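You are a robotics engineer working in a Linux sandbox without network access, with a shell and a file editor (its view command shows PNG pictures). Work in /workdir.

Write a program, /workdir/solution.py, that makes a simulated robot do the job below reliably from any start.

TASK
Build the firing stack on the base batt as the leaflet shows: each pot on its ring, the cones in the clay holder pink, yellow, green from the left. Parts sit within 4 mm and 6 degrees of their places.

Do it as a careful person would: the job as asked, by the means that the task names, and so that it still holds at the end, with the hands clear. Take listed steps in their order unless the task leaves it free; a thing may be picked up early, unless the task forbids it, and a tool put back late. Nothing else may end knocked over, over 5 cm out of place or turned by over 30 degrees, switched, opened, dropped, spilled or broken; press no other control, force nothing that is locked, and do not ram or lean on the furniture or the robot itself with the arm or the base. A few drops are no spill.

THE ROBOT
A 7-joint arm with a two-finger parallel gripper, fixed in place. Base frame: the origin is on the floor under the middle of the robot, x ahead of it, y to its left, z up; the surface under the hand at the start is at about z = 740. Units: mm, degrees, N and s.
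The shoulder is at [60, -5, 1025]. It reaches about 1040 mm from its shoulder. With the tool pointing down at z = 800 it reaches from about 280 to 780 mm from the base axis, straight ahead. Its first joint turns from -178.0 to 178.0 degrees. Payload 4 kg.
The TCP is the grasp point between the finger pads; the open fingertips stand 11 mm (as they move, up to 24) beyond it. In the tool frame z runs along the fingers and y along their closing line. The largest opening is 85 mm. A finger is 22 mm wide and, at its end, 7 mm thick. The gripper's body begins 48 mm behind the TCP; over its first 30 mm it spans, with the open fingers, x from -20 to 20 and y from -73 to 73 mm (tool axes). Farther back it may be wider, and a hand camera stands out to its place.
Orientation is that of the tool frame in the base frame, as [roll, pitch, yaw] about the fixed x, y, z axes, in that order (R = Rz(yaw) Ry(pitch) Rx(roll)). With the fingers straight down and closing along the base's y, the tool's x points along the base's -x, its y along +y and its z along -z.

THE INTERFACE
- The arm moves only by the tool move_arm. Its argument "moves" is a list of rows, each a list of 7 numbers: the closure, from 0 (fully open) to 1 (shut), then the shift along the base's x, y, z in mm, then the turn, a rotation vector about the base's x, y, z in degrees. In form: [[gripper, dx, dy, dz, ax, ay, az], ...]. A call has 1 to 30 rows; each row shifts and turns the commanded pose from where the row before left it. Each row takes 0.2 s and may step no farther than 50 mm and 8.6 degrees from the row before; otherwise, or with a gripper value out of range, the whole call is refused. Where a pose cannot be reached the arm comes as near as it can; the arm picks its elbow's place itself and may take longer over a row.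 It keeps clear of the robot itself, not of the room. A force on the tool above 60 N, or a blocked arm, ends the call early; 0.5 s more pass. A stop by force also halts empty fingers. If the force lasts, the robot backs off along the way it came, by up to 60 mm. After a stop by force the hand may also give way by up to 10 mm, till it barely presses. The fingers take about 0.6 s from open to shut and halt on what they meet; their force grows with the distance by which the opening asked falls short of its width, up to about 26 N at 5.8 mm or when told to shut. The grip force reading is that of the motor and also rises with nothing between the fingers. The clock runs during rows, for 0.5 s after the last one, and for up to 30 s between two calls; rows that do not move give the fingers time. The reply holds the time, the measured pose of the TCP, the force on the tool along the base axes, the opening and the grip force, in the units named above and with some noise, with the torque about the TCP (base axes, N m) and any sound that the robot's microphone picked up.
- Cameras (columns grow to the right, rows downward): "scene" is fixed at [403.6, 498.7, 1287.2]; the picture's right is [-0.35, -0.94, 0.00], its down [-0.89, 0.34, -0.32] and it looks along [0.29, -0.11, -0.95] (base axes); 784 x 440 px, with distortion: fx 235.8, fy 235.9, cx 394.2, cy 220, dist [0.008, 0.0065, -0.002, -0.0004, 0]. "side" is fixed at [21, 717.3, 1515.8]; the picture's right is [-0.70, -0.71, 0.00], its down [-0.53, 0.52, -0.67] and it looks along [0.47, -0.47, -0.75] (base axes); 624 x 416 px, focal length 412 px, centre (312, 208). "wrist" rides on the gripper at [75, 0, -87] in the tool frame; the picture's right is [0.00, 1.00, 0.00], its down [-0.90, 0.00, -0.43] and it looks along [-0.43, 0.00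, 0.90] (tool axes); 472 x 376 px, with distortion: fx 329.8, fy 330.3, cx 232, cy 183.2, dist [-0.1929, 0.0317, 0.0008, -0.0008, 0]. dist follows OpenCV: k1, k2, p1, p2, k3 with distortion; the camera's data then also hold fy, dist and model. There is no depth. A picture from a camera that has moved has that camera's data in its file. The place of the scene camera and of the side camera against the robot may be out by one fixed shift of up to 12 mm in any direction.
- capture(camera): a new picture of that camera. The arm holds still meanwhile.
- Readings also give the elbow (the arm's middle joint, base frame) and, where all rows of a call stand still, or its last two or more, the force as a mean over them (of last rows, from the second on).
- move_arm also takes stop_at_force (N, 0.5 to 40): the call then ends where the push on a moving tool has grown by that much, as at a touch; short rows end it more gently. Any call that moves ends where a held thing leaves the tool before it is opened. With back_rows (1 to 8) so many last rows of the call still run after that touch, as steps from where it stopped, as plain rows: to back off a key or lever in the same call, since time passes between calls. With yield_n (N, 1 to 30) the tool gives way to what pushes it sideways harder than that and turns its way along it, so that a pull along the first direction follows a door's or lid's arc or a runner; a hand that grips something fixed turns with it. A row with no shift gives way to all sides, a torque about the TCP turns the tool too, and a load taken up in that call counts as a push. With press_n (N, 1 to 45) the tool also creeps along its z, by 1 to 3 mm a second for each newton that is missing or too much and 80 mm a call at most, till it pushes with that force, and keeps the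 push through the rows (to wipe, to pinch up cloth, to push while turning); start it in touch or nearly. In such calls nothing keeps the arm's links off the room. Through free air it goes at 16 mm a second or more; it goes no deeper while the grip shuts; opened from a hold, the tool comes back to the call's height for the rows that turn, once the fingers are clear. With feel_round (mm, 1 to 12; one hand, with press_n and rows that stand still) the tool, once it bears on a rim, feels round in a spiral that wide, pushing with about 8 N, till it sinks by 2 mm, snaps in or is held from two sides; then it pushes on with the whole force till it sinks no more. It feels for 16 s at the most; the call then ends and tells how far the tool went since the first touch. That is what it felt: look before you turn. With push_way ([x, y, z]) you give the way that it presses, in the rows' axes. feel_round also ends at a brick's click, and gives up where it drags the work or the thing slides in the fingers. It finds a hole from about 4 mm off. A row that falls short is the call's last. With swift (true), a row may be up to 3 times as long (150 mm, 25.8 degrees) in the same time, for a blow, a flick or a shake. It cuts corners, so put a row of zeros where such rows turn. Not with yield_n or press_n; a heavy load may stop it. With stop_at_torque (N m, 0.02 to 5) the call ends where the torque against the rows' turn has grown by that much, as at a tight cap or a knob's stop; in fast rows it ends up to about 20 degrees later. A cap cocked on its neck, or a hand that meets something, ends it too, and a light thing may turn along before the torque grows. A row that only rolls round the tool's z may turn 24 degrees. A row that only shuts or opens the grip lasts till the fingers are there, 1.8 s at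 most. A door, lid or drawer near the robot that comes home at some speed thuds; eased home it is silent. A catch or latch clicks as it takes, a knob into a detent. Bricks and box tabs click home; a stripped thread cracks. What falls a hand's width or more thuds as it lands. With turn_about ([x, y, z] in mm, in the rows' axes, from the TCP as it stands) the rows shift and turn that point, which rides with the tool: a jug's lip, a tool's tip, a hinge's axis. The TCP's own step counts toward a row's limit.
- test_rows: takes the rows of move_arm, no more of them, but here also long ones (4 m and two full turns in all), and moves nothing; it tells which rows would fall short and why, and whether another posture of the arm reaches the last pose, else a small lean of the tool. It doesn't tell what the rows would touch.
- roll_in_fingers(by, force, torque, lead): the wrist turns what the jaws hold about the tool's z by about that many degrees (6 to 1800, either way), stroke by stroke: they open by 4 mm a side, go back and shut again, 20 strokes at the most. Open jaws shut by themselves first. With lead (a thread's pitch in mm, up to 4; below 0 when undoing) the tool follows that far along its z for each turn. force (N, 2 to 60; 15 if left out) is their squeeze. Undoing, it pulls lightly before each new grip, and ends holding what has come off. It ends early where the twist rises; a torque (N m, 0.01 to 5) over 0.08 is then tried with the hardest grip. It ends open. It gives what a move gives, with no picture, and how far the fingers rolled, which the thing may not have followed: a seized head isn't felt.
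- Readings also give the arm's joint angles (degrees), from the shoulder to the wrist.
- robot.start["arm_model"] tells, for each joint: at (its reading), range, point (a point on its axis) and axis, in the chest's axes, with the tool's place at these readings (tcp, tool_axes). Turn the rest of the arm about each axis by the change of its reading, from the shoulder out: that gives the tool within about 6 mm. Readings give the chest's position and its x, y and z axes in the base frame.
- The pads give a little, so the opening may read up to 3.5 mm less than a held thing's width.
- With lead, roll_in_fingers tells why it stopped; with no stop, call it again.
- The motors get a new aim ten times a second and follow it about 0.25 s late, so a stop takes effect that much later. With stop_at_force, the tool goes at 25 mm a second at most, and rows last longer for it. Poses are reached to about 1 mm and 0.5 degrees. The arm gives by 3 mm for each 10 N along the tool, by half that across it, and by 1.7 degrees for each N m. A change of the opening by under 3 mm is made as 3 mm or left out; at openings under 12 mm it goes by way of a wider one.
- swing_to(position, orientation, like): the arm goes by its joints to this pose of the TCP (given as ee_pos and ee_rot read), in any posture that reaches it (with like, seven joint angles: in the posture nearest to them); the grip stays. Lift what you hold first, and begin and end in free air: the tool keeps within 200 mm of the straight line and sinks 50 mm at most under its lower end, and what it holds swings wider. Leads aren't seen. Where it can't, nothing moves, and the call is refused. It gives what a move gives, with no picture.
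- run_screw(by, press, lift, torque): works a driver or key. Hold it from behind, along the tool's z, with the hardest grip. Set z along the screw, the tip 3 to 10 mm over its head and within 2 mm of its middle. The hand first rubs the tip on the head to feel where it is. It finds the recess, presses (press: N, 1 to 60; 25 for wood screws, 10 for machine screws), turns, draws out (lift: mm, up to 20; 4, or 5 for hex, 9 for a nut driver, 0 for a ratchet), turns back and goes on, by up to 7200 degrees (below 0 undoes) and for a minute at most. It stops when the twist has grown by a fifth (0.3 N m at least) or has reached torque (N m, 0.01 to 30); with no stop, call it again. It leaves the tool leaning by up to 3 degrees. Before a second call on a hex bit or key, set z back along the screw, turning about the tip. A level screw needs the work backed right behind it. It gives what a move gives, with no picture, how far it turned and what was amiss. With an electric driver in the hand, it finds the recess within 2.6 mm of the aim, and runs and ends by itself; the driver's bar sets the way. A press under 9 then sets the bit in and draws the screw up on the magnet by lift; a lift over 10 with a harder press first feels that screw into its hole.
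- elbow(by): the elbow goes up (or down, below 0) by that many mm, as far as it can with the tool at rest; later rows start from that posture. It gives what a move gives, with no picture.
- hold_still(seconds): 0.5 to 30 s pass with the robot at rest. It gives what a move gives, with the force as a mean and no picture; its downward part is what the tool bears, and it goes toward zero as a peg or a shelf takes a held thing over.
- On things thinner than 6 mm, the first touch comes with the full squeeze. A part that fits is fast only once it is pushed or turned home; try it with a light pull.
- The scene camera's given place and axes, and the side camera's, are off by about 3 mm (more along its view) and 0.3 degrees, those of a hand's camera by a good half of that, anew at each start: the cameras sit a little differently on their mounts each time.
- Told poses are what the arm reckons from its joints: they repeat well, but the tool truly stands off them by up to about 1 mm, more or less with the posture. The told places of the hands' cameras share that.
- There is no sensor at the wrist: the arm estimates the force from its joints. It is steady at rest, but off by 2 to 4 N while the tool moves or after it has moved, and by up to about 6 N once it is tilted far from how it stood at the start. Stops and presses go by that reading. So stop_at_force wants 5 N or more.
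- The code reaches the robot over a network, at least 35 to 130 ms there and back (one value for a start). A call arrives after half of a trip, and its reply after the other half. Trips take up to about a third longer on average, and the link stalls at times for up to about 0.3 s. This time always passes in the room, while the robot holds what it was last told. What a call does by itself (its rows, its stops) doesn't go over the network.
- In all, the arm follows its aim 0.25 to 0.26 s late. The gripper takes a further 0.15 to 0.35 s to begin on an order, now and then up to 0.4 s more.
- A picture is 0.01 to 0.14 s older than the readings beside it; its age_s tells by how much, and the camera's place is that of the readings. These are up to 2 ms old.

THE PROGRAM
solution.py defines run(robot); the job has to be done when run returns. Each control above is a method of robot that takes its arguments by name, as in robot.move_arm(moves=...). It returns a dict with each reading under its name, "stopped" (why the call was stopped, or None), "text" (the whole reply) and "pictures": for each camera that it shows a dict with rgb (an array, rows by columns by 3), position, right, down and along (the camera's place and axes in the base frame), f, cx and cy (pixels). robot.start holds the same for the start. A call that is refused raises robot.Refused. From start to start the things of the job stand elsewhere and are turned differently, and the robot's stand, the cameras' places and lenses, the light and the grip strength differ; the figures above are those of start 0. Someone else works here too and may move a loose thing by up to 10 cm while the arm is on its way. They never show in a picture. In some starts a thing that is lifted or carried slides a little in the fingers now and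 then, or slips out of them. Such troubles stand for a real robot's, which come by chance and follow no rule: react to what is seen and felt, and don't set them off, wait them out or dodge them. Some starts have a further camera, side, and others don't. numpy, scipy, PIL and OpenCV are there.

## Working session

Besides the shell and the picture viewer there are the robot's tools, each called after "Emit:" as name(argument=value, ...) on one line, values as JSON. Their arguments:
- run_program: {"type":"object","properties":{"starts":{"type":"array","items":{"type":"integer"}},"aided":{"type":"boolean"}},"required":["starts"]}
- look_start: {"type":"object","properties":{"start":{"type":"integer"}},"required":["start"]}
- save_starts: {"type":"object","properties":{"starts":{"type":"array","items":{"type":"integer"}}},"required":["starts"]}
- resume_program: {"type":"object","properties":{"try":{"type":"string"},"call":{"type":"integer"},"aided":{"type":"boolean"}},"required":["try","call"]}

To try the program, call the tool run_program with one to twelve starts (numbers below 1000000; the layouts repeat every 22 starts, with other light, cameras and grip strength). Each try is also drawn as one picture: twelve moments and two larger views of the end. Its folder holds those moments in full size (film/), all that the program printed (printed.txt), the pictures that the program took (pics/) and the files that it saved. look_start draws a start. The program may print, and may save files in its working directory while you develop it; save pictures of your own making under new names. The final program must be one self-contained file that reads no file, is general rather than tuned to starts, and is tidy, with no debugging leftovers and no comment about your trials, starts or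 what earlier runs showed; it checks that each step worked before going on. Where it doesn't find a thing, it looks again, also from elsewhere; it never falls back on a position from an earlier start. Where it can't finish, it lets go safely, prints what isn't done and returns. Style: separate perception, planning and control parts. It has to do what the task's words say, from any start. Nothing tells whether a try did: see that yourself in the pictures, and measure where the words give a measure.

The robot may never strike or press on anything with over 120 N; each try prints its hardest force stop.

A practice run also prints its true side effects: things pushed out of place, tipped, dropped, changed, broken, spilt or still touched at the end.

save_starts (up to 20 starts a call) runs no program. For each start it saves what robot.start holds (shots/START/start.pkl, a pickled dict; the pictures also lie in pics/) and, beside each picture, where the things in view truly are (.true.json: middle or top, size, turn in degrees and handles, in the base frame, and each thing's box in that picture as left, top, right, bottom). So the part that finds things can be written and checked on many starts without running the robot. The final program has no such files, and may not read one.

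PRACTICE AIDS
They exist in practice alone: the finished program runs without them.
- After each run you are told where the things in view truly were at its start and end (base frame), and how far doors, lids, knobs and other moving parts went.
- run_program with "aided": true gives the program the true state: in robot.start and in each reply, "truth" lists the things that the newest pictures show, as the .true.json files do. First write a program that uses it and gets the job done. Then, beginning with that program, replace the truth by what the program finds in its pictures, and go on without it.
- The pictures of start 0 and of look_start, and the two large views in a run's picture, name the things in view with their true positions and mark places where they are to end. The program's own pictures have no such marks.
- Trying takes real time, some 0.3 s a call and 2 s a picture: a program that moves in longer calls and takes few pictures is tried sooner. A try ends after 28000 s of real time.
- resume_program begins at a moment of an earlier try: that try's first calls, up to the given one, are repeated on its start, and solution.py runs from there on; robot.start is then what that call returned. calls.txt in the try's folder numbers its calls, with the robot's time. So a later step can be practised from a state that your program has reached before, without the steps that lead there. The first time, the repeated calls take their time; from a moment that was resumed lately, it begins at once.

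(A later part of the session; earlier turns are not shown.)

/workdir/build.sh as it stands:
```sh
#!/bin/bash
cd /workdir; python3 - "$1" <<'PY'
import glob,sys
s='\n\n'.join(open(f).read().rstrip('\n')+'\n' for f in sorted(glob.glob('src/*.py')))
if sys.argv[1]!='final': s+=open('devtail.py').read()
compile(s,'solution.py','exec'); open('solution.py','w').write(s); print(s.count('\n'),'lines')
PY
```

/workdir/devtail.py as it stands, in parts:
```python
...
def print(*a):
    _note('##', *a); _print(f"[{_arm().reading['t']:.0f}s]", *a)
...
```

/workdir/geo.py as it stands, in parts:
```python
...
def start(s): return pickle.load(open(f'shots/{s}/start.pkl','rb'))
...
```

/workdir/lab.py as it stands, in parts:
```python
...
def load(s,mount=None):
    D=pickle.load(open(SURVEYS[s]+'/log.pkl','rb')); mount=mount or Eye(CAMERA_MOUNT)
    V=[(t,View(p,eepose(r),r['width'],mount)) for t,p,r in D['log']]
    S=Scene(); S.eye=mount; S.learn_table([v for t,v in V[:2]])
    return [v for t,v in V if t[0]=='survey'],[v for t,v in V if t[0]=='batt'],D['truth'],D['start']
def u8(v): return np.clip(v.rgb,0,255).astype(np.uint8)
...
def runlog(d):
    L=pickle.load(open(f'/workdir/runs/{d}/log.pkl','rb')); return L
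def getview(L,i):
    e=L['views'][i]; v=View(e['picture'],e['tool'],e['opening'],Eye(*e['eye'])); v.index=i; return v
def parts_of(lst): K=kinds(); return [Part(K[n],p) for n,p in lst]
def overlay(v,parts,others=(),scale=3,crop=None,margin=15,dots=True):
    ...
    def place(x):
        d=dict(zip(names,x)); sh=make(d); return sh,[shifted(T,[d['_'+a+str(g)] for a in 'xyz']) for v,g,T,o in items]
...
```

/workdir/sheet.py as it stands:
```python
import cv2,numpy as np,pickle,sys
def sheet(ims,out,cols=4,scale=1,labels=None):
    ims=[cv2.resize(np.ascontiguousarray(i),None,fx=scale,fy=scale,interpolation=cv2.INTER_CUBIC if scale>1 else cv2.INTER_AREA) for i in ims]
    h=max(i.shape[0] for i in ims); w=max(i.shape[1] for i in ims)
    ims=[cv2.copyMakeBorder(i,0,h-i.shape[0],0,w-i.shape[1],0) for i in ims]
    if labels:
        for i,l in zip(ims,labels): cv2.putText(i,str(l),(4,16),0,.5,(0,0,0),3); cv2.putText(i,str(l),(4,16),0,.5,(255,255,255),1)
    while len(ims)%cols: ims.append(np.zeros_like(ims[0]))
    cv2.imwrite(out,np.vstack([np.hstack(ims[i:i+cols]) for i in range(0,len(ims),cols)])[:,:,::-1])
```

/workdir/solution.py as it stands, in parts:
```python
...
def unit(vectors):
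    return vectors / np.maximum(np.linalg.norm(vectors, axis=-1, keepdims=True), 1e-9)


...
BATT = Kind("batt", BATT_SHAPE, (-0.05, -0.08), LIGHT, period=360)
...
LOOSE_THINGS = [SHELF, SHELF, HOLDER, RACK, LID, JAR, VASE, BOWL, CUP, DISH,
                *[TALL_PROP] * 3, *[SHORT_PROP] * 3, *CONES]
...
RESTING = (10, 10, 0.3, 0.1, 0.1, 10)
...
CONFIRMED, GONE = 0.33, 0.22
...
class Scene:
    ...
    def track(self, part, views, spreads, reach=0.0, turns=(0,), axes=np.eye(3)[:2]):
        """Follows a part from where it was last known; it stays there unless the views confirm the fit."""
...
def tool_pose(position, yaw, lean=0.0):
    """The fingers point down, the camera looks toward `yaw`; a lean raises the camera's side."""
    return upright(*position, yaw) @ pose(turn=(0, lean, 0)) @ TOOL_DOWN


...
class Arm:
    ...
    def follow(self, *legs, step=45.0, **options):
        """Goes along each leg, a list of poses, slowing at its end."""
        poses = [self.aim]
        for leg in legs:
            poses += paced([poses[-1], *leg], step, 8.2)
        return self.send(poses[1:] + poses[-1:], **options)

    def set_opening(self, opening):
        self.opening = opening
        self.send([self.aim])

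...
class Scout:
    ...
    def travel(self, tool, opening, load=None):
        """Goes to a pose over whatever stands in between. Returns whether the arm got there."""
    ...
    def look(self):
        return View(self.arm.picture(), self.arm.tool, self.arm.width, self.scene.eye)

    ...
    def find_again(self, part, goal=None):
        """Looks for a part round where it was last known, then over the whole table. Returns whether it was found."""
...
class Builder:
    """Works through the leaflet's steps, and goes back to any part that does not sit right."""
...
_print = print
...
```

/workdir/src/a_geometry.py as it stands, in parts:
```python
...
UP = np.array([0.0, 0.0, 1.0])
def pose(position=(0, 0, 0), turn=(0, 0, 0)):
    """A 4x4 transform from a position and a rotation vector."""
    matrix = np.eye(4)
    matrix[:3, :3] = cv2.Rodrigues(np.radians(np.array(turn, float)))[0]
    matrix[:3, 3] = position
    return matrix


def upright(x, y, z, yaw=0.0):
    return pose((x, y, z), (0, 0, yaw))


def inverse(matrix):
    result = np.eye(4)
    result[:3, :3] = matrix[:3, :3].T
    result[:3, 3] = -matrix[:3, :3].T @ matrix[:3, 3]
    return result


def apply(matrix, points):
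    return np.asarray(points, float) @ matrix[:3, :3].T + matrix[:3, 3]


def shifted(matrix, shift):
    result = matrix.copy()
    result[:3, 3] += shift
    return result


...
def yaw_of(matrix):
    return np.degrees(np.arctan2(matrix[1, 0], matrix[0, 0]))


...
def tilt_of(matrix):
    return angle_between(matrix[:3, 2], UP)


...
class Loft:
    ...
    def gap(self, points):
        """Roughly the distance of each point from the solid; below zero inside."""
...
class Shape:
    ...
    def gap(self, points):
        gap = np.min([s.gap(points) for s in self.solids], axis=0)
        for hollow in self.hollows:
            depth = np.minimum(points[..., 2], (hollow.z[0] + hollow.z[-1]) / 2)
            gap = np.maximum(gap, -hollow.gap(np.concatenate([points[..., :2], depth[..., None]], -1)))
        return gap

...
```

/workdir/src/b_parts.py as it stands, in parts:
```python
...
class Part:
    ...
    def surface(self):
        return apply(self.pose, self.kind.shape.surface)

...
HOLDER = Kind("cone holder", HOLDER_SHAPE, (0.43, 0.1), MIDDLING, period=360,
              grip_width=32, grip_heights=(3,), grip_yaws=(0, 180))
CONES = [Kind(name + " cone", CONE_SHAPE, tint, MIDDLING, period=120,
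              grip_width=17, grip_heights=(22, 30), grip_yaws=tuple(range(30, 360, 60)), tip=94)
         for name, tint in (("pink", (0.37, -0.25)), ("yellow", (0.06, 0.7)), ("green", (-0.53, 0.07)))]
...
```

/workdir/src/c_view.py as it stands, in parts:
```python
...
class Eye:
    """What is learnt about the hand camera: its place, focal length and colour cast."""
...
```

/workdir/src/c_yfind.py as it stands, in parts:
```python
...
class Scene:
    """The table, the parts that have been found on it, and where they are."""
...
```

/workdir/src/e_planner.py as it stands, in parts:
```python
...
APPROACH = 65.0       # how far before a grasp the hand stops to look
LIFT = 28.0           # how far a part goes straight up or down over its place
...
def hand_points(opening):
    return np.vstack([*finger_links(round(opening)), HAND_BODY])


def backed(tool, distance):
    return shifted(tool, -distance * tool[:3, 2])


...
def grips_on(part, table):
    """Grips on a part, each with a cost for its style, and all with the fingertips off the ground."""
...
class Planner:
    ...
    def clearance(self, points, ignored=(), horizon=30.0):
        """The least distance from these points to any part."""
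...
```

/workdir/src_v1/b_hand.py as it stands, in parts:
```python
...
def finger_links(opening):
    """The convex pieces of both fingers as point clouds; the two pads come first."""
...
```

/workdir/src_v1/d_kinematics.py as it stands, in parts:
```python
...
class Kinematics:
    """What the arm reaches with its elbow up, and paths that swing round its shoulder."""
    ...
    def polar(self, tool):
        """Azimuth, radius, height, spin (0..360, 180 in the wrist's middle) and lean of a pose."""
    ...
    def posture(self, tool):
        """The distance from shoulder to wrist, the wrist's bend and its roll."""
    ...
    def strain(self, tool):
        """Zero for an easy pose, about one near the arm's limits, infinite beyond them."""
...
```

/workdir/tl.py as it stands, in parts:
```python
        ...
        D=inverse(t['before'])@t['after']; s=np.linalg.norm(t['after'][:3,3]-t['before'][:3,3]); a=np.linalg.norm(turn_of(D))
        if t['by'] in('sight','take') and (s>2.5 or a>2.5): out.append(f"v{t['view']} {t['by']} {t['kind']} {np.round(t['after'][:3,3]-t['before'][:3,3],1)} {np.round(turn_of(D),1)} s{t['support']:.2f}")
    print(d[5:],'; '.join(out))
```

```bash
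cd /workdir && awk '$1>50 && $1<95' runs/017_start23/notes.txt | cut -c1-190; cat > t17.py <<'E'
from lab import *
def setup(d,i):
    L=runlog(d); S=Scene(); S.parts=parts_of(L['views'][i]['parts']); S.table=S.parts[0].pose[2,3]; S.bare_spots=L['spots']; S.eye=Eye(*L['views'][i]['eye'])
    K=Kinematics(L['start']); return L,S,K,Planner(K,S)
def why(P,part,place,grip,opening,rise):
    tool=place@grip; st=[P.arm.strain(at) for at in (tool, shifted(tool, rise * UP), backed(tool, APPROACH))]
    hand=apply(tool,hand_points(opening)); way=np.vstack([hand - tool[:3, 2] * back for back in (0, 12, 30, APPROACH)])
    return f"strain {np.round(st,1)} post {np.round(P.arm.posture(tool))} spin {P.arm.polar(tool)[3]:.0f} low {hand[:,2].min()-P.scene.table:.1f} room {P.clearance(way,(part,)):.1f} self {part.kind.shape.gap(apply(inverse(place), way)).min():.1f}"
if __name__=='__main__':
    L,S,K,P=setup('017_start23',20)
    h=Part(HOLDER,upright(179,-708,740,-169)); S.parts=[p for p in S.parts if p.kind is not HOLDER]+[h]
    print([(p.kind.name,p.pose[:2,3].round(),round(yaw_of(p.pose))) for p in S.parts if np.linalg.norm(p.middle-h.middle)<170])
    for style,g in grips_on(h,S.table): print(round(style,1),why(P,h,h.pose,g,43,LIFT))
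    ims=[u8(getview(L,i)) for i in (24,25)]
    cv2.imwrite('v/a.png',np.hstack(ims)[...,::-1])
E
python3 t17.py
```

```text
  53.4 v13    track approach cone holder ok s0.94 d (0.2 1.0 0.2) (0.0 0.0 0.0)
  57.4 v14    track take cone holder LOST s0.02 d (0.0 0.0 0.0) (0.0 0.0 0.0)
  60.2 v14  ## holder: the cone holder has moved
  68.5 v16    stack ok s0.79 d (0.0 0.1 -0.9) (0.0 0.0 -0.0)
  68.5 v16  inspect open 18 
  73.6 v17    track approach cone holder LOST s0.01 d (0.0 0.0 0.0) (0.0 0.0 0.0)
  83.1 v20  search cone holder [('(178 -709 740)', 0), ('(149 -714 740)', 0), ('(208 -703 740)', 0)] 
  90.9 v22    track verify cone holder ok s0.90 d (-0.1 0.4 0.3) (-0.0 0.0 0.0)
  90.9 v22    track verify cone holder ok s0.90 d (0.0 0.1 0.4) (0.4 0.0 -0.0)
  90.9 v22  find_again True cone holder (178.1 -708.1 740.3) tilt 0 
  90.9 v22  stopover cone holder None [8s cpu]
  90.9 v22  ## holder: no grasp suits the cone holder
[('cone rack', array([ 323., -672.]), 172), ('pink cone', array([ 283., -666.]), 52), ('green cone', array([ 323., -672.]), 52), ('cone holder', array([ 179., -708.]), -169)]
0.0 strain [ 1. inf inf] post [720.  80.  91.] spin 271 low 5.0 room 30.0 self 5.5
0.0 strain [ 1. inf inf] post [720.  80. -89.] spin 91 low 5.0 room 30.0 self 5.5
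0.2 strain [inf inf inf] post [724.  84.  98.] spin 272 low 5.0 room 30.0 self 5.5
0.2 strain [ 1. inf inf] post [721.  82. -96.] spin 91 low 5.0 room 30.0 self 5.5
0.8 strain [inf inf inf] post [732.  91. 102.] spin 272 low 4.9 room 30.0 self 5.5
0.8 strain [inf inf inf] post [ 726.   86. -101.] spin 91 low 4.9 room 26.2 self 5.5
1.6 strain [inf inf inf] post [743.  98. 103.] spin 272 low 4.8 room 30.0 self 5.5
1.6 strain [inf inf inf] post [ 734.   94. -102.] spin 91 low 4.8 room 8.0 self 5.5
2.8 strain [inf inf inf] post [756. 101. 105.] spin 272 low 4.7 room 18.9 self 5.5
2.8 strain [inf inf inf] post [ 746.   99. -103.] spin 90 low 4.7 room -1.5 self 5.5
```

View /workdir/v/a.png

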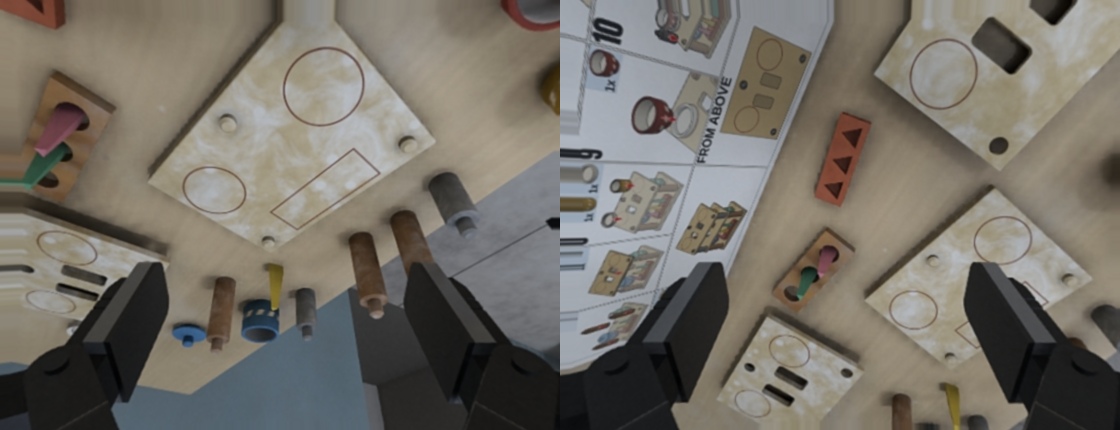

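```bash
cd /workdir && awk '$1>130 && $1<212' runs/017_start50/notes.txt | grep -v "stack ok\|is_amiss"| cut -c1-170; echo; awk '$1>180' runs/017_start37/notes.txt | grep -v "stack ok\|is_amiss\|inspect\|verify" | cut -c1-170 | head -32; cat > t13.py <<'E'
from lab import *
ims=[]
for d,idx in (('017_start50',(0,)),('017_start37',(0,))):
    L=runlog(d); last=None
    for i,v in enumerate(L['views']):
        s=[(t['centre'],t['tilt'],t['yaw']) for t in v['truth'] if 'firing' in t['name'] and t['tilt']>5]
        if s and s!=last: print(d,i,v['t'],v['by'],s); last=s
    tk=[t for t in L['tracks'] if t['kind']=='pink cone' and tilt_of(t['after'])>45]
    for t in [tk[1],tk[2],tk[3],tk[-1]]:
        im=overlay(getview(L,t['view']),[Part(CONES[0],t['after'])],(),scale=1,crop=(110,40,450,400)); cv2.putText(im,f"{t['view']} {t['by']}",(5,20),0,.6,(255,255,0),2); ims.append(im)
cv2.imwrite('v/a.png',np.vstack([np.hstack(ims[:4]),np.hstack(ims[4:])])[...,::-1])
E
python3 t13.py
```

```text
 131.4 v34    track take pink cone ok s0.54 d (0.1 -0.0 0.0) (-0.1 -0.1 -0.5)
 133.2 v34  take pink cone w 16.0 cost 0.2 lean 0 polar (-36 648 815 235) q (-53 66 -47 53 43 75 34) 
 134.2 v34  DROP pink cone tilt 0
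 140.9 v34  ## pink cone: the pink cone slipped out of the fingers
 149.0 v36  inspect open 17 
 157.4 v39  search pink cone [('(562 -382 746)', 94), ('(562 -382 746)', 94), ('(528 -396 746)', 94)] 
 166.6 v41    track verify pink cone ok s0.78 d (0.2 0.2 0.4) (-0.0 0.0 0.0)
 166.6 v41    track verify pink cone ok s0.86 d (0.1 -0.2 0.8) (-0.4 1.7 0.1)
 166.6 v41  find_again True pink cone (562.8 -382.4 747.6) tilt 92 
 166.6 v41  stopover pink cone (np.float64(1.3), '(570 -460 740)') 
 173.4 v42    track approach pink cone ok s0.95 d (-1.4 -0.4 0.0) (0.0 -0.0 -0.1)
 177.3 v43    track take pink cone ok s0.81 d (0.2 -0.3 -0.0) (0.0 -0.0 -0.1)
 182.3 v43  ## pink cone: the fingers missed the pink cone
 191.3 v45  inspect open 17 
 191.3 v45  stopover pink cone (np.float64(1.7), '(570 -460 740)') 
 196.6 v46    track approach pink cone ok s0.88 d (1.5 4.2 0.1) (0.0 -0.0 6.4)
 196.6 v46  stopover pink cone (np.float64(1.7), '(570 -460 740)') 
 200.4 v47    track approach pink cone ok s0.89 d (0.1 -0.2 0.1) (0.0 -0.0 0.2)
 204.3 v48    track take pink cone ok s0.82 d (0.4 0.3 0.0) (-0.0 -0.0 -0.0)
 209.9 v48  ## pink cone: the fingers missed the pink cone

 180.3 v45  take pink cone w 16.1 cost 0.2 lean 0 polar (-27 672 815 104) q (-31 63 -12 45 11 73 -80) 
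 181.3 v45  DROP pink cone tilt 0
 187.9 v45  ## pink cone: the pink cone slipped out of the fingers
 204.9 v50  search pink cone [('(664 -270 740)', 0), ('(668 -287 740)', 0), ('(670 -253 746)', 94)] 
 213.3 v52  find_again True pink cone (665.2 -265.9 739.9) tilt 0 
 218.3 v53    track approach pink cone ok s0.42 d (-1.0 -2.8 -0.0) (-0.0 -0.0 16.3)
 218.3 v53  stopover pink cone None [7s cpu]
 218.3 v53  ## pink cone: no grasp suits the pink cone
 243.0 v58  search pink cone [('(673 -243 746)', 94), ('(666 -269 740)', 0), ('(673 -253 746)', 94)] 
 258.0 v62  find_again True pink cone (664.6 -267.3 741.0) tilt 1 
 260.5 v63    track approach pink cone ok s0.50 d (-2.4 -0.6 -0.0) (-0.0 -0.0 -27.8)
 262.9 v64    track approach pink cone ok s0.41 d (-3.9 5.6 0.0) (-0.0 -0.0 43.9)
 264.9 v65    track approach pink cone LOST s0.25 d (0.0 0.0 0.0) (0.0 0.0 0.0)
 274.8 v68  search pink cone [('(671 -245 746)', 94), ('(667 -271 740)', 0), ('(698 -255 746)', 94)] 
 289.4 v72  find_again True pink cone (665.5 -265.7 739.9) tilt 0 
 294.5 v73    track approach pink cone ok s0.46 d (-2.1 3.0 0.0) (-0.0 -0.0 -20.4)
 296.8 v74    track approach pink cone LOST s0.26 d (0.0 0.0 0.0) (0.0 0.0 0.0)
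 296.8 v74  ## pink cone: the pink cone does not stay in place
 314.3 v79  search pink cone [('(671 -244 746)', 94), ('(665 -270 740)', 0), ('(670 -252 746)', 94)] 
 329.0 v83  find_again True pink cone (667.2 -264.6 739.9) tilt 0 
 332.0 v84    track approach pink cone ok s0.39 d (1.7 2.2 0.0) (-0.0 0.0 -40.8)
 335.5 v85    track approach pink cone ok s0.39 d (-4.8 -3.7 -0.0) (-0.0 -0.0 20.1)
 335.5 v85  stopover pink cone None [8s cpu]
 335.5 v85  ## pink cone: no grasp suits the pink cone
 360.7 v90  search pink cone [('(673 -245 746)', 94), ('(666 -270 740)', 0), ('(670 -255 746)', 94)] 
 375.5 v94  find_again True pink cone (665.2 -266.2 739.9) tilt 0 
 377.6 v95    track approach pink cone ok s0.42 d (-0.6 -2.0 -0.0) (-0.0 -0.0 16.8)
 377.6 v95  stopover pink cone None [7s cpu]
 377.6 v95  ## pink cone: no grasp suits the pink cone
 402.3 v100 search pink cone [('(673 -245 746)', 94), ('(665 -271 740)', 0), ('(668 -259 746)', 94)] 
 417.2 v104 find_again True pink cone (667.2 -264.8 739.9) tilt 0 
 420.1 v105   track approach pink cone ok s0.41 d (1.0 3.8 -0.0) (0.0 0.0 -40.8)
017_start50 35 143.9 look_at [([536.0, -393.0, 747.0], 94, -68.0)]
017_start50 44 186.0 look_at [([540.0, -392.0, 747.0], 94, -61.0)]
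017_start50 53 237.1 look_at [([542.0, -391.0, 747.0], 94, -57.0)]
017_start50 57 260.7 look_at [([543.0, -391.0, 747.0], 94, -57.0)]
017_start50 61 284.5 look_at [([546.0, -390.0, 747.0], 94, -56.0)]
017_start37 46 190.8 look_at [([666.0, -279.0, 767.0], 30, -60.0)]
017_start37 126 499.7 take [([674.0, -283.0, 766.0], 33, -71.0)]
017_start37 127 508.1 sight [([539.0, -479.0, 809.0], 127, 168.0)]
017_start37 128 517.1 release [([547.0, -476.0, 743.0], 94, 128.0)]
017_start37 137 564.2 look_at [([548.0, -477.0, 743.0], 94, 129.0)]
```

View /workdir/v/a.png

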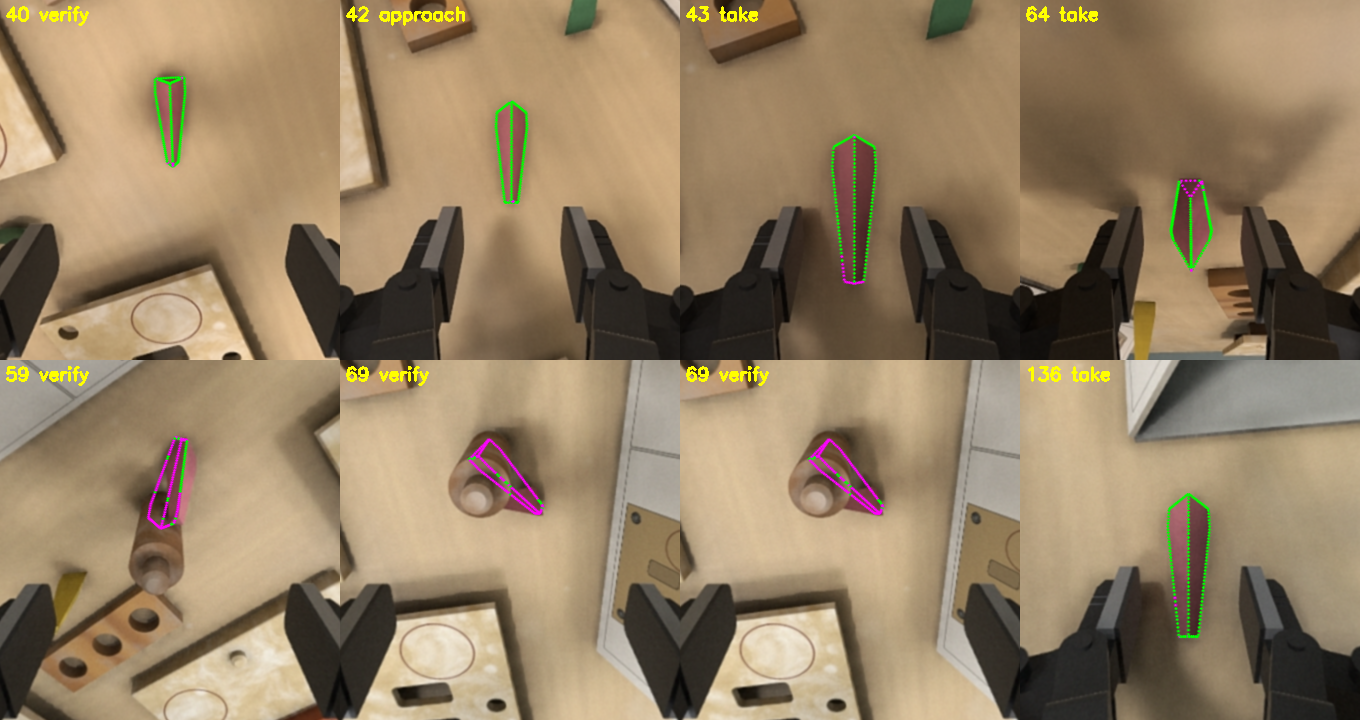

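```bash
cd /workdir && cat > t13.py <<'E'
from lab import *
for d,lo,hi in (('017_start50',175,306),('017_start37',495,562)):
    L=runlog(d); M=L['moves']
    for a,m in zip(M,M[1:]):
        r=m['reading']
        if lo<r['t']<hi and a['options'].get('stop_at_force')==8:
            T=m['tool']; low=lambda w:min(apply(T,p)[:,2].min() for p in finger_links(round(w))[:2])
            print(d,r['t'],a['ok'],'w',a['reading']['width'],'->',r['width'],'g',r['gripper_force'],'F',a['reading']['ft_force'],r['ft_force'],'lean %.0f'%(180-tilt_of(T)),'low %.1f %.1f'%(low(a['reading']['width']),low(r['width'])),'table %.1f'%L['placed']['batt'][2,3],'left',a['target'][:3,3]-a['tool'][:3,3])
E
python3 t13.py
```

```text
017_start50 178.7 True w 39.0 -> 0.0 g 29.0 F [0.6, 0.1, 0.1] [0.2, -1.3, 8.0] lean 41 low 748.8 747.8 table 739.1 left [-0.17 -0.8   1.13]
017_start50 205.9 True w 39.7 -> 0.6 g 30.0 F [-0.2, -1.3, 0.3] [-1.9, -0.7, 8.0] lean 32 low 747.4 746.1 table 739.1 left [ 0.24 -0.32  0.84]
017_start50 229.9 True w 38.7 -> 0.0 g 29.2 F [0.7, 0.2, -0.7] [-1.6, -1.0, 8.7] lean 41 low 748.9 748.0 table 739.1 left [ 0.27 -0.57  1.13]
017_start50 253.3 True w 39.0 -> 0.6 g 30.9 F [-0.4, 1.2, -0.5] [-3.1, 1.2, 6.6] lean 32 low 747.6 746.4 table 739.1 left [-0.49 -0.45  1.28]
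017_start50 276.9 True w 39.7 -> 1.9 g 32.1 F [-0.3, -0.2, 0.2] [-1.6, 1.3, 7.1] lean 40 low 748.2 747.1 table 739.1 left [-0.13 -0.16  1.22]
017_start50 300.4 True w 39.7 -> 1.3 g 31.3 F [0.3, -0.4, -0.9] [-3.0, 0.0, 7.1] lean 33 low 747.2 746.0 table 739.1 left [ 0.38 -0.46  0.36]
017_start37 499.7 True w 39.6 -> 18.8 g 42.6 F [-0.6, -1.7, 0.3] [-0.6, -1.6, 0.3] lean 19 low 742.1 740.6 table 739.9 left [-0.08 -0.53 -0.03]
017_start37 555.9 True w 39.6 -> 1.6 g 36.2 F [-3.5, -0.8, 0.7] [-4.1, 1.5, 5.7] lean 49 low 746.5 745.5 table 739.9 left [-0.52  0.14 -0.28]
```

```bash
cd /workdir && cat > t13.py <<'E'
from lab import *
L=runlog('017_start50'); M=L['moves']
for m in M:
    r=m['reading']
    if 173<r['t']<183:
        low=lambda T,w:min(apply(T,p)[:,2].min() for p in finger_links(round(w))[:2])
        print(r['t'],r['width'],r['ft_force'],r['ee_pos'],r['ee_rot'],'low %.1f target %.1f'%(low(m['tool'],r['width']),low(m['target'],17)),r['stopped'])
t=[t for t in L['tracks'] if t['view']==43][0]; print(Part(CONES[0],t['after']).surface[:,2].min())
E
python3 t13.py
```

```text
173.4 39.7 [-0.1, 0.2, 0.8] [477.1, -418.0, 817.5] [-179.6, -40.3, 22.2] low 792.9 target 791.6 None
177.3 39.0 [0.6, 0.1, 0.1] [515.1, -401.2, 766.8] [-179.6, -40.3, 22.1] low 742.1 target 742.1 None
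178.7 0.0 [0.2, -1.3, 8.0] [515.7, -403.9, 773.4] [179.8, -40.5, 22.3] low 747.8 target 741.8 None
180.5 38.7 [-0.2, 0.7, -0.6] [515.7, -404.1, 773.4] [179.8, -40.6, 22.3] low 748.8 target 743.5 None
182.3 38.7 [1.6, 0.5, 0.6] [475.4, -417.3, 816.8] [-179.5, -40.4, 22.3] low 792.1 target 794.3 None
741.4425432885967
```

```bash
cd /workdir && grep -n "^1[0-9][0-9] 17[0-9]\.\|^[0-9]* 17[2-4]" runs/017_start50/calls.txt | head -5; python3 - <<'E'
import pickle,numpy as np
L=pickle.load(open('/workdir/runs/017_start50/log.pkl','rb'))
v=L['views'][43]
open('/workdir/state.py','w').write('from numpy import array\n_PARTS=%r\n_EYE=%r\n_ARM=%r\n'%([(n,p.round(5)) for n,p in v['parts']],(v['eye'][0].round(6),float(v['eye'][1]),v['eye'][2]),{k:L['start'][k] for k in ('arm_model','chest position')}))
E
cat > exp1.py <<'E'
def run(robot):
    robot.start.update(_ARM)
    b=Builder(robot); sc=b.scout; S=sc.scene; arm=sc.arm; K={k.name:k for k in LOOSE_THINGS+[BATT]}
    S.parts=[Part(K[n],p) for n,p in _PARTS]; S.eye.mount,S.eye.zoom,S.eye.table_warmth=_EYE; arm.opening=39
    cone=[p for p in S.parts if p.kind is CONES[0]][0]
    for lean,at,push in [(0,14,0),(0,14,2),(0,14,5),(0,30,3),(0,2,2),(20,14,3),(45,14,3),(45,5,3),(-45,8,3),(-20,8,3)]:
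        def tool():
            ax=cone.pose[:3,2]; yaw=np.degrees(np.arctan2(ax[1],ax[0])); p=apply(cone.pose,(0,0,at)); p[2]=740
            for y,l in ((yaw,lean),(yaw+180,-lean)):
                T=tool_pose(p,y,l); pads=apply(T,finger_links(20)[0]); low=pads[pads[:,2]<pads[:,2].min()+.3].mean(0); T=shifted(T,[*(-(low-p)@unit(ax*(1,1,0))*unit(ax*(1,1,0)))[:2],740-low[2]])
                if 60<sc.kinematics.polar(T)[3]<300 or y!=yaw: return T
        sc.travel(backed(tool(),55),30); s=S.track(cone,[sc.look()],RESTING,10,range(-20,21,5))
        if s<CONFIRMED: _print('lost'); sc.find_again(cone); continue
        T=tool(); arm.follow([shifted(T,10*UP)],step=15); arm.follow([shifted(T,-8*UP)],step=2,stop_at_force=6); z0=arm.tool[2,3]-T[2,3]
        arm.follow([shifted(arm.aim,-push*UP)]); f0=arm.reading['ft_force'][2]; aim=arm.aim
        arm.set_opening(0); w1,f1,z1=arm.width,arm.reading['ft_force'][2],arm.tool[2,3]-T[2,3]
        arm.follow([shifted(arm.aim,(10+push)*UP)],step=4); w2=arm.width; arm.follow([arm.aim]); w3=arm.width
        arm.follow([shifted(T,1*UP)] if w3>4 else [arm.aim],step=4); arm.set_opening(30); arm.follow([backed(arm.aim,40)])
        _print(f'lean {lean} at {at} push {push}: touch {z0:.1f} F {f0} | closed w {w1} F {f1} z {z1:.1f} | lifted {w2} {w3}')
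E
./build.sh; cat state.py exp1.py >> solution.py
```

```text
103:103 173.4 s move_arm
104:104 173.5 s capture
105:105 177.3 s move_arm
106:106 177.5 s capture
107:107 178.7 s move_arm
1726 lines
```

```bash
cd /workdir; ls; wc -l src/*.py; cat build.sh; cat exp1.py; cat state.py; cat faults.py
```

```text
a.txt
b.txt
build.sh
core0.py
dev.py
devtail.py
ev.py
ev2.py
ev3.py
exp1.py
faults.py
geo.py
lab.py
main_explore.py
main_survey.py
p_flat.pkl
pics
runs
sheet.py
shots
solution.py
src
src_v1
start0
state.py
t1.py
t10.py
t11.py
t12.py
t13.py
t14.py
t15.py
t16.py
t17.py
t2.py
t3.py
t4.py
t5.py
t6.py
t7.py
t8.py
t9.py
tl.py
v
  242 src/a_geometry.py
   38 src/b_hand.py
  155 src/b_parts.py
   98 src/c_view.py
  144 src/c_xfit.py
  200 src/c_yfind.py
   70 src/d_kinematics.py
  193 src/e_planner.py
   74 src/f_arm.py
  424 src/g_builder.py
 1638 total
#!/bin/bash
cd /workdir; python3 - "$1" <<'PY'
import glob,sys
s='\n\n'.join(open(f).read().rstrip('\n')+'\n' for f in sorted(glob.glob('src/*.py')))
if sys.argv[1]!='final': s+=open('devtail.py').read()
compile(s,'solution.py','exec'); open('solution.py','w').write(s); print(s.count('\n'),'lines')
PY
def run(robot):
    robot.start.update(_ARM)
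    b=Builder(robot); sc=b.scout; S=sc.scene; arm=sc.arm; K={k.name:k for k in LOOSE_THINGS+[BATT]}
    S.parts=[Part(K[n],p) for n,p in _PARTS]; S.eye.mount,S.eye.zoom,S.eye.table_warmth=_EYE; arm.opening=39
    cone=[p for p in S.parts if p.kind is CONES[0]][0]
    for lean,at,push in [(0,14,0),(0,14,2),(0,14,5),(0,30,3),(0,2,2),(20,14,3),(45,14,3),(45,5,3),(-45,8,3),(-20,8,3)]:
        def tool():
            ax=cone.pose[:3,2]; yaw=np.degrees(np.arctan2(ax[1],ax[0])); p=apply(cone.pose,(0,0,at)); p[2]=740
            for y,l in ((yaw,lean),(yaw+180,-lean)):
                T=tool_pose(p,y,l); pads=apply(T,finger_links(20)[0]); low=pads[pads[:,2]<pads[:,2].min()+.3].mean(0); T=shifted(T,[*(-(low-p)@unit(ax*(1,1,0))*unit(ax*(1,1,0)))[:2],740-low[2]])
                if 60<sc.kinematics.polar(T)[3]<300 or y!=yaw: return T
        sc.travel(backed(tool(),55),30); s=S.track(cone,[sc.look()],RESTING,10,range(-20,21,5))
        if s<CONFIRMED: _print('lost'); sc.find_again(cone); continue
        T=tool(); arm.follow([shifted(T,10*UP)],step=15); arm.follow([shifted(T,-8*UP)],step=2,stop_at_force=6); z0=arm.tool[2,3]-T[2,3]
        arm.follow([shifted(arm.aim,-push*UP)]); f0=arm.reading['ft_force'][2]; aim=arm.aim
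        arm.set_opening(0); w1,f1,z1=arm.width,arm.reading['ft_force'][2],arm.tool[2,3]-T[2,3]
        arm.follow([shifted(arm.aim,(10+push)*UP)],step=4); w2=arm.width; arm.follow([arm.aim]); w3=arm.width
        arm.follow([shifted(T,1*UP)] if w3>4 else [arm.aim],step=4); arm.set_opening(30); arm.follow([backed(arm.aim,40)])
        _print(f'lean {lean} at {at} push {push}: touch {z0:.1f} F {f0} | closed w {w1} F {f1} z {z1:.1f} | lifted {w2} {w3}')
from numpy import array
_PARTS=[('batt', array([[-7.8238000e-01,  6.2281000e-01,  2.8000000e-04,  5.1968079e+02],
       [-6.2281000e-01, -7.8238000e-01, -2.8000000e-04, -2.0974177e+02],
       [ 5.0000000e-05, -3.9000000e-04,  1.0000000e+00,  7.3944296e+02],
       [ 0.0000000e+00,  0.0000000e+00,  0.0000000e+00,  1.0000000e+00]])), ('shelf', array([[-7.3185000e-01,  6.8147000e-01, -7.2000000e-04,  3.2294116e+02],
       [-6.8147000e-01, -7.3185000e-01, -5.7000000e-04, -4.7154354e+02],
       [-9.1000000e-04,  7.0000000e-05,  1.0000000e+00,  7.5917677e+02],
       [ 0.0000000e+00,  0.0000000e+00,  0.0000000e+00,  1.0000000e+00]])), ('shelf', array([[-8.4937000e-01,  5.2780000e-01, -6.9000000e-04,  7.8795775e+02],
       [-5.2780000e-01, -8.4937000e-01, -3.0000000e-04, -7.2687260e+01],
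       [-7.4000000e-04,  1.1000000e-04,  1.0000000e+00,  7.5887223e+02],
       [ 0.0000000e+00,  0.0000000e+00,  0.0000000e+00,  1.0000000e+00]])), ('cone rack', array([[ 7.0848000e-01, -7.0574000e-01, -1.3000000e-04,  6.3723576e+02],
       [ 7.0574000e-01,  7.0848000e-01, -1.4000000e-04, -2.7591908e+02],
       [ 1.9000000e-04,  0.0000000e+00,  1.0000000e+00,  7.4036519e+02],
       [ 0.0000000e+00,  0.0000000e+00,  0.0000000e+00,  1.0000000e+00]])), ('lid', array([[ 1.0000000e+00,  3.4000000e-04, -7.0000000e-05,  5.9698930e+02],
       [-3.4000000e-04,  1.0000000e+00,  5.0000000e-05, -5.2917470e+01],
       [ 7.0000000e-05, -5.0000000e-05,  1.0000000e+00,  7.4000119e+02],
       [ 0.0000000e+00,  0.0000000e+00,  0.0000000e+00,  1.0000000e+00]])), ('jar', array([[ 1.0000000e+00, -3.3000000e-04, -2.0000000e-04,  6.1645385e+02],
       [ 3.3000000e-04,  1.0000000e+00,  1.6000000e-04,  6.3449820e+01],
       [ 2.0000000e-04, -1.6000000e-04,  1.0000000e+00,  7.4013852e+02],
       [ 0.0000000e+00,  0.0000000e+00,  0.0000000e+00,  1.0000000e+00]])), ('vase', array([[ 1.0000000e+00,  2.5000000e-04, -6.0000000e-04,  3.9657627e+02],
       [-2.5000000e-04,  1.0000000e+00,  1.3000000e-04, -3.1492139e+02],
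       [ 6.0000000e-04, -1.3000000e-04,  1.0000000e+00,  7.4072395e+02],
       [ 0.0000000e+00,  0.0000000e+00,  0.0000000e+00,  1.0000000e+00]])), ('bowl', array([[ 1.0000000e+00,  5.0000000e-05, -7.0000000e-05,  1.4132208e+02],
       [-5.0000000e-05,  1.0000000e+00, -1.0000000e-05, -4.3699691e+02],
       [ 7.0000000e-05,  1.0000000e-05,  1.0000000e+00,  7.3998785e+02],
       [ 0.0000000e+00,  0.0000000e+00,  0.0000000e+00,  1.0000000e+00]])), ('cup', array([[ 1.0000000e+00,  1.9000000e-04, -1.7000000e-04,  4.2071252e+02],
       [-1.9000000e-04,  1.0000000e+00, -1.0000000e-05, -8.9178010e+01],
       [ 1.7000000e-04,  1.0000000e-05,  1.0000000e+00,  7.4025053e+02],
       [ 0.0000000e+00,  0.0000000e+00,  0.0000000e+00,  1.0000000e+00]])), ('dish', array([[ 1.0000000e+00, -7.0000000e-05, -1.0000000e-05,  5.2952308e+02],
       [ 7.0000000e-05,  1.0000000e+00,  4.0000000e-05,  2.8698310e+01],
       [ 1.0000000e-05, -4.0000000e-05,  1.0000000e+00,  7.4011553e+02],
       [ 0.0000000e+00,  0.0000000e+00,  0.0000000e+00,  1.0000000e+00]])), ('tall prop', array([[ 1.0000000e+00,  2.1000000e-04, -2.0000000e-05,  6.8211137e+02],
       [-2.1000000e-04,  1.0000000e+00,  6.0000000e-05,  1.1414371e+02],
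       [ 2.0000000e-05, -6.0000000e-05,  1.0000000e+00,  7.4028855e+02],
       [ 0.0000000e+00,  0.0000000e+00,  0.0000000e+00,  1.0000000e+00]])), ('tall prop', array([[ 1.0000000e+00, -1.5000000e-04,  2.0000000e-05,  4.8663023e+02],
       [ 1.5000000e-04,  1.0000000e+00,  3.4000000e-04, -5.5254870e+01],
       [-2.0000000e-05, -3.4000000e-04,  1.0000000e+00,  7.4006857e+02],
       [ 0.0000000e+00,  0.0000000e+00,  0.0000000e+00,  1.0000000e+00]])), ('tall prop', array([[ 1.0000000e+00,  1.1000000e-04,  7.0000000e-05,  6.7719036e+02],
       [-1.1000000e-04,  1.0000000e+00, -2.2000000e-04,  3.5047410e+01],
       [-7.0000000e-05,  2.2000000e-04,  1.0000000e+00,  7.4019738e+02],
       [ 0.0000000e+00,  0.0000000e+00,  0.0000000e+00,  1.0000000e+00]])), ('short prop', array([[ 1.0000000e+00, -2.0000000e-05,  1.4000000e-04,  3.4642681e+02],
       [ 2.0000000e-05,  1.0000000e+00,  6.0000000e-05, -2.6010859e+02],
       [-1.4000000e-04, -6.0000000e-05,  1.0000000e+00,  7.4000861e+02],
       [ 0.0000000e+00,  0.0000000e+00,  0.0000000e+00,  1.0000000e+00]])), ('short prop', array([[ 1.0000000e+00, -8.0000000e-05, -2.8000000e-04,  3.7803042e+02],
       [ 8.0000000e-05,  1.0000000e+00, -3.1000000e-04, -1.7841540e+02],
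       [ 2.8000000e-04,  3.1000000e-04,  1.0000000e+00,  7.4060587e+02],
       [ 0.0000000e+00,  0.0000000e+00,  0.0000000e+00,  1.0000000e+00]])), ('short prop', array([[ 1.0000000e+00, -4.0000000e-05, -1.4000000e-04,  2.0755716e+02],
       [ 4.0000000e-05,  1.0000000e+00, -6.0000000e-05, -3.0291719e+02],
       [ 1.4000000e-04,  6.0000000e-05,  1.0000000e+00,  7.4016701e+02],
       [ 0.0000000e+00,  0.0000000e+00,  0.0000000e+00,  1.0000000e+00]])), ('yellow cone', array([[ 6.2803000e-01, -7.7819000e-01, -0.0000000e+00,  7.2650802e+02],
       [ 7.7819000e-01,  6.2803000e-01, -2.4000000e-04, -3.2113896e+02],
       [ 1.9000000e-04,  1.5000000e-04,  1.0000000e+00,  7.3990087e+02],
       [ 0.0000000e+00,  0.0000000e+00,  0.0000000e+00,  1.0000000e+00]])), ('green cone', array([[ 3.4623000e-01, -9.3815000e-01,  2.0000000e-05,  6.3876781e+02],
       [ 9.3815000e-01,  3.4623000e-01,  1.0000000e-04, -3.9828824e+02],
       [-1.0000000e-04, -1.0000000e-05,  1.0000000e+00,  7.4001399e+02],
       [ 0.0000000e+00,  0.0000000e+00,  0.0000000e+00,  1.0000000e+00]])), ('cone holder', array([[-7.8216000e-01,  6.2307000e-01, -2.7800000e-03,  4.8934918e+02],
       [-6.2307000e-01, -7.8216000e-01,  3.6000000e-03, -1.7131662e+02],
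       [ 7.0000000e-05,  4.5400000e-03,  9.9999000e-01,  7.5607137e+02],
       [ 0.0000000e+00,  0.0000000e+00,  0.0000000e+00,  1.0000000e+00]])), ('pink cone', array([[ 3.8088000e-01, -3.5450000e-02, -9.2395000e-01,  5.6136850e+02],
       [-9.2461000e-01, -2.0490000e-02, -3.8036000e-01, -3.8275099e+02],
       [-5.4500000e-03,  9.9916000e-01, -4.0580000e-02,  7.4755530e+02],
       [ 0.0000000e+00,  0.0000000e+00,  0.0000000e+00,  1.0000000e+00]]))]
_EYE=(array([[ 2.7600000e-04, -9.0251800e-01, -4.3065300e-01,  7.4606108e+01],
       [ 1.0000000e+00,  4.0200000e-04, -2.0200000e-04, -6.2072900e-01],
       [ 3.5500000e-04, -4.3065200e-01,  9.0251800e-01, -8.8344012e+01],
       [ 0.0000000e+00,  0.0000000e+00,  0.0000000e+00,  1.0000000e+00]]), 0.9936228856513913, 0.4738385081291199)
_ARM={'arm_model': {'at': [-43.62, 15.5, 2.15, 90.29, -0.6, 74.17, -134.16], 'range': [[-175.0, 175.0], [-126.0, 126.0], [-175.0, 175.0], [2.0, 145.0], [-175.0, 175.0], [-117.0, 117.0], [-175.0, 175.0]], 'point': [[60.0, 0.0, -128.4], [56.3, -3.9, 0.0], [92.6, -47.3, 202.7], [137.9, -81.6, 405.4], [282.1, -221.1, 348.6], [353.3, -294.1, 319.8], [353.5, -294.1, 152.3]], 'axis': [[0.0, 0.0, 1.0], [0.6899, 0.7239, 0.0], [-0.1935, 0.1844, -0.9636], [0.7155, 0.6985, -0.01], [-0.6702, 0.6905, 0.2721], [0.7176, 0.6965, 0.0001], [-0.0006, 0.0004, 1.0]], 'slides': [False, False, False, False, False, False, False], 'tcp': [353.6, -294.1, 10.3], 'tool_axes': [[-1.0, 0.0003, -0.0006], [0.0003, 1.0, -0.0004], [0.0006, -0.0004, -1.0]]}, 'chest position': [-0.1, 0.1, 1024.9]}

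# ---------------- development only: deliberate drops
_DROP = {k: 1 for k in ('cone holder', 'pink cone', 'green cone', 'jar', 'vase', 'lid', 'tall prop', 'shelf', 'dish', 'cup', 'bowl', 'short prop')}
_tk = Handler.take
def _take(self, part, grasp):
    _tk(self, part, grasp)
    if _DROP.get(part.kind.name) and not grasp.stopover:
        _DROP[part.kind.name] -= 1; arm = self.arm
        rng = np.random.default_rng(int(abs(arm.tool[0, 3]) * 10)); tilt = 0 if part.kind is SHELF else rng.choice([0, 10, 20]) * rng.choice([-1, 1])
        arm.follow([shifted(arm.aim, rng.uniform(0, 15) * UP) @ pose(turn=(0, tilt, 0))])
        _note('DROP', part.kind.name, 'tilt', tilt)
        arm.set_opening(arm.width + 9); arm.follow([shifted(arm.aim, 70 * UP)]); arm.set_opening(0)
        self.check_load()
Handler.take = _take
```

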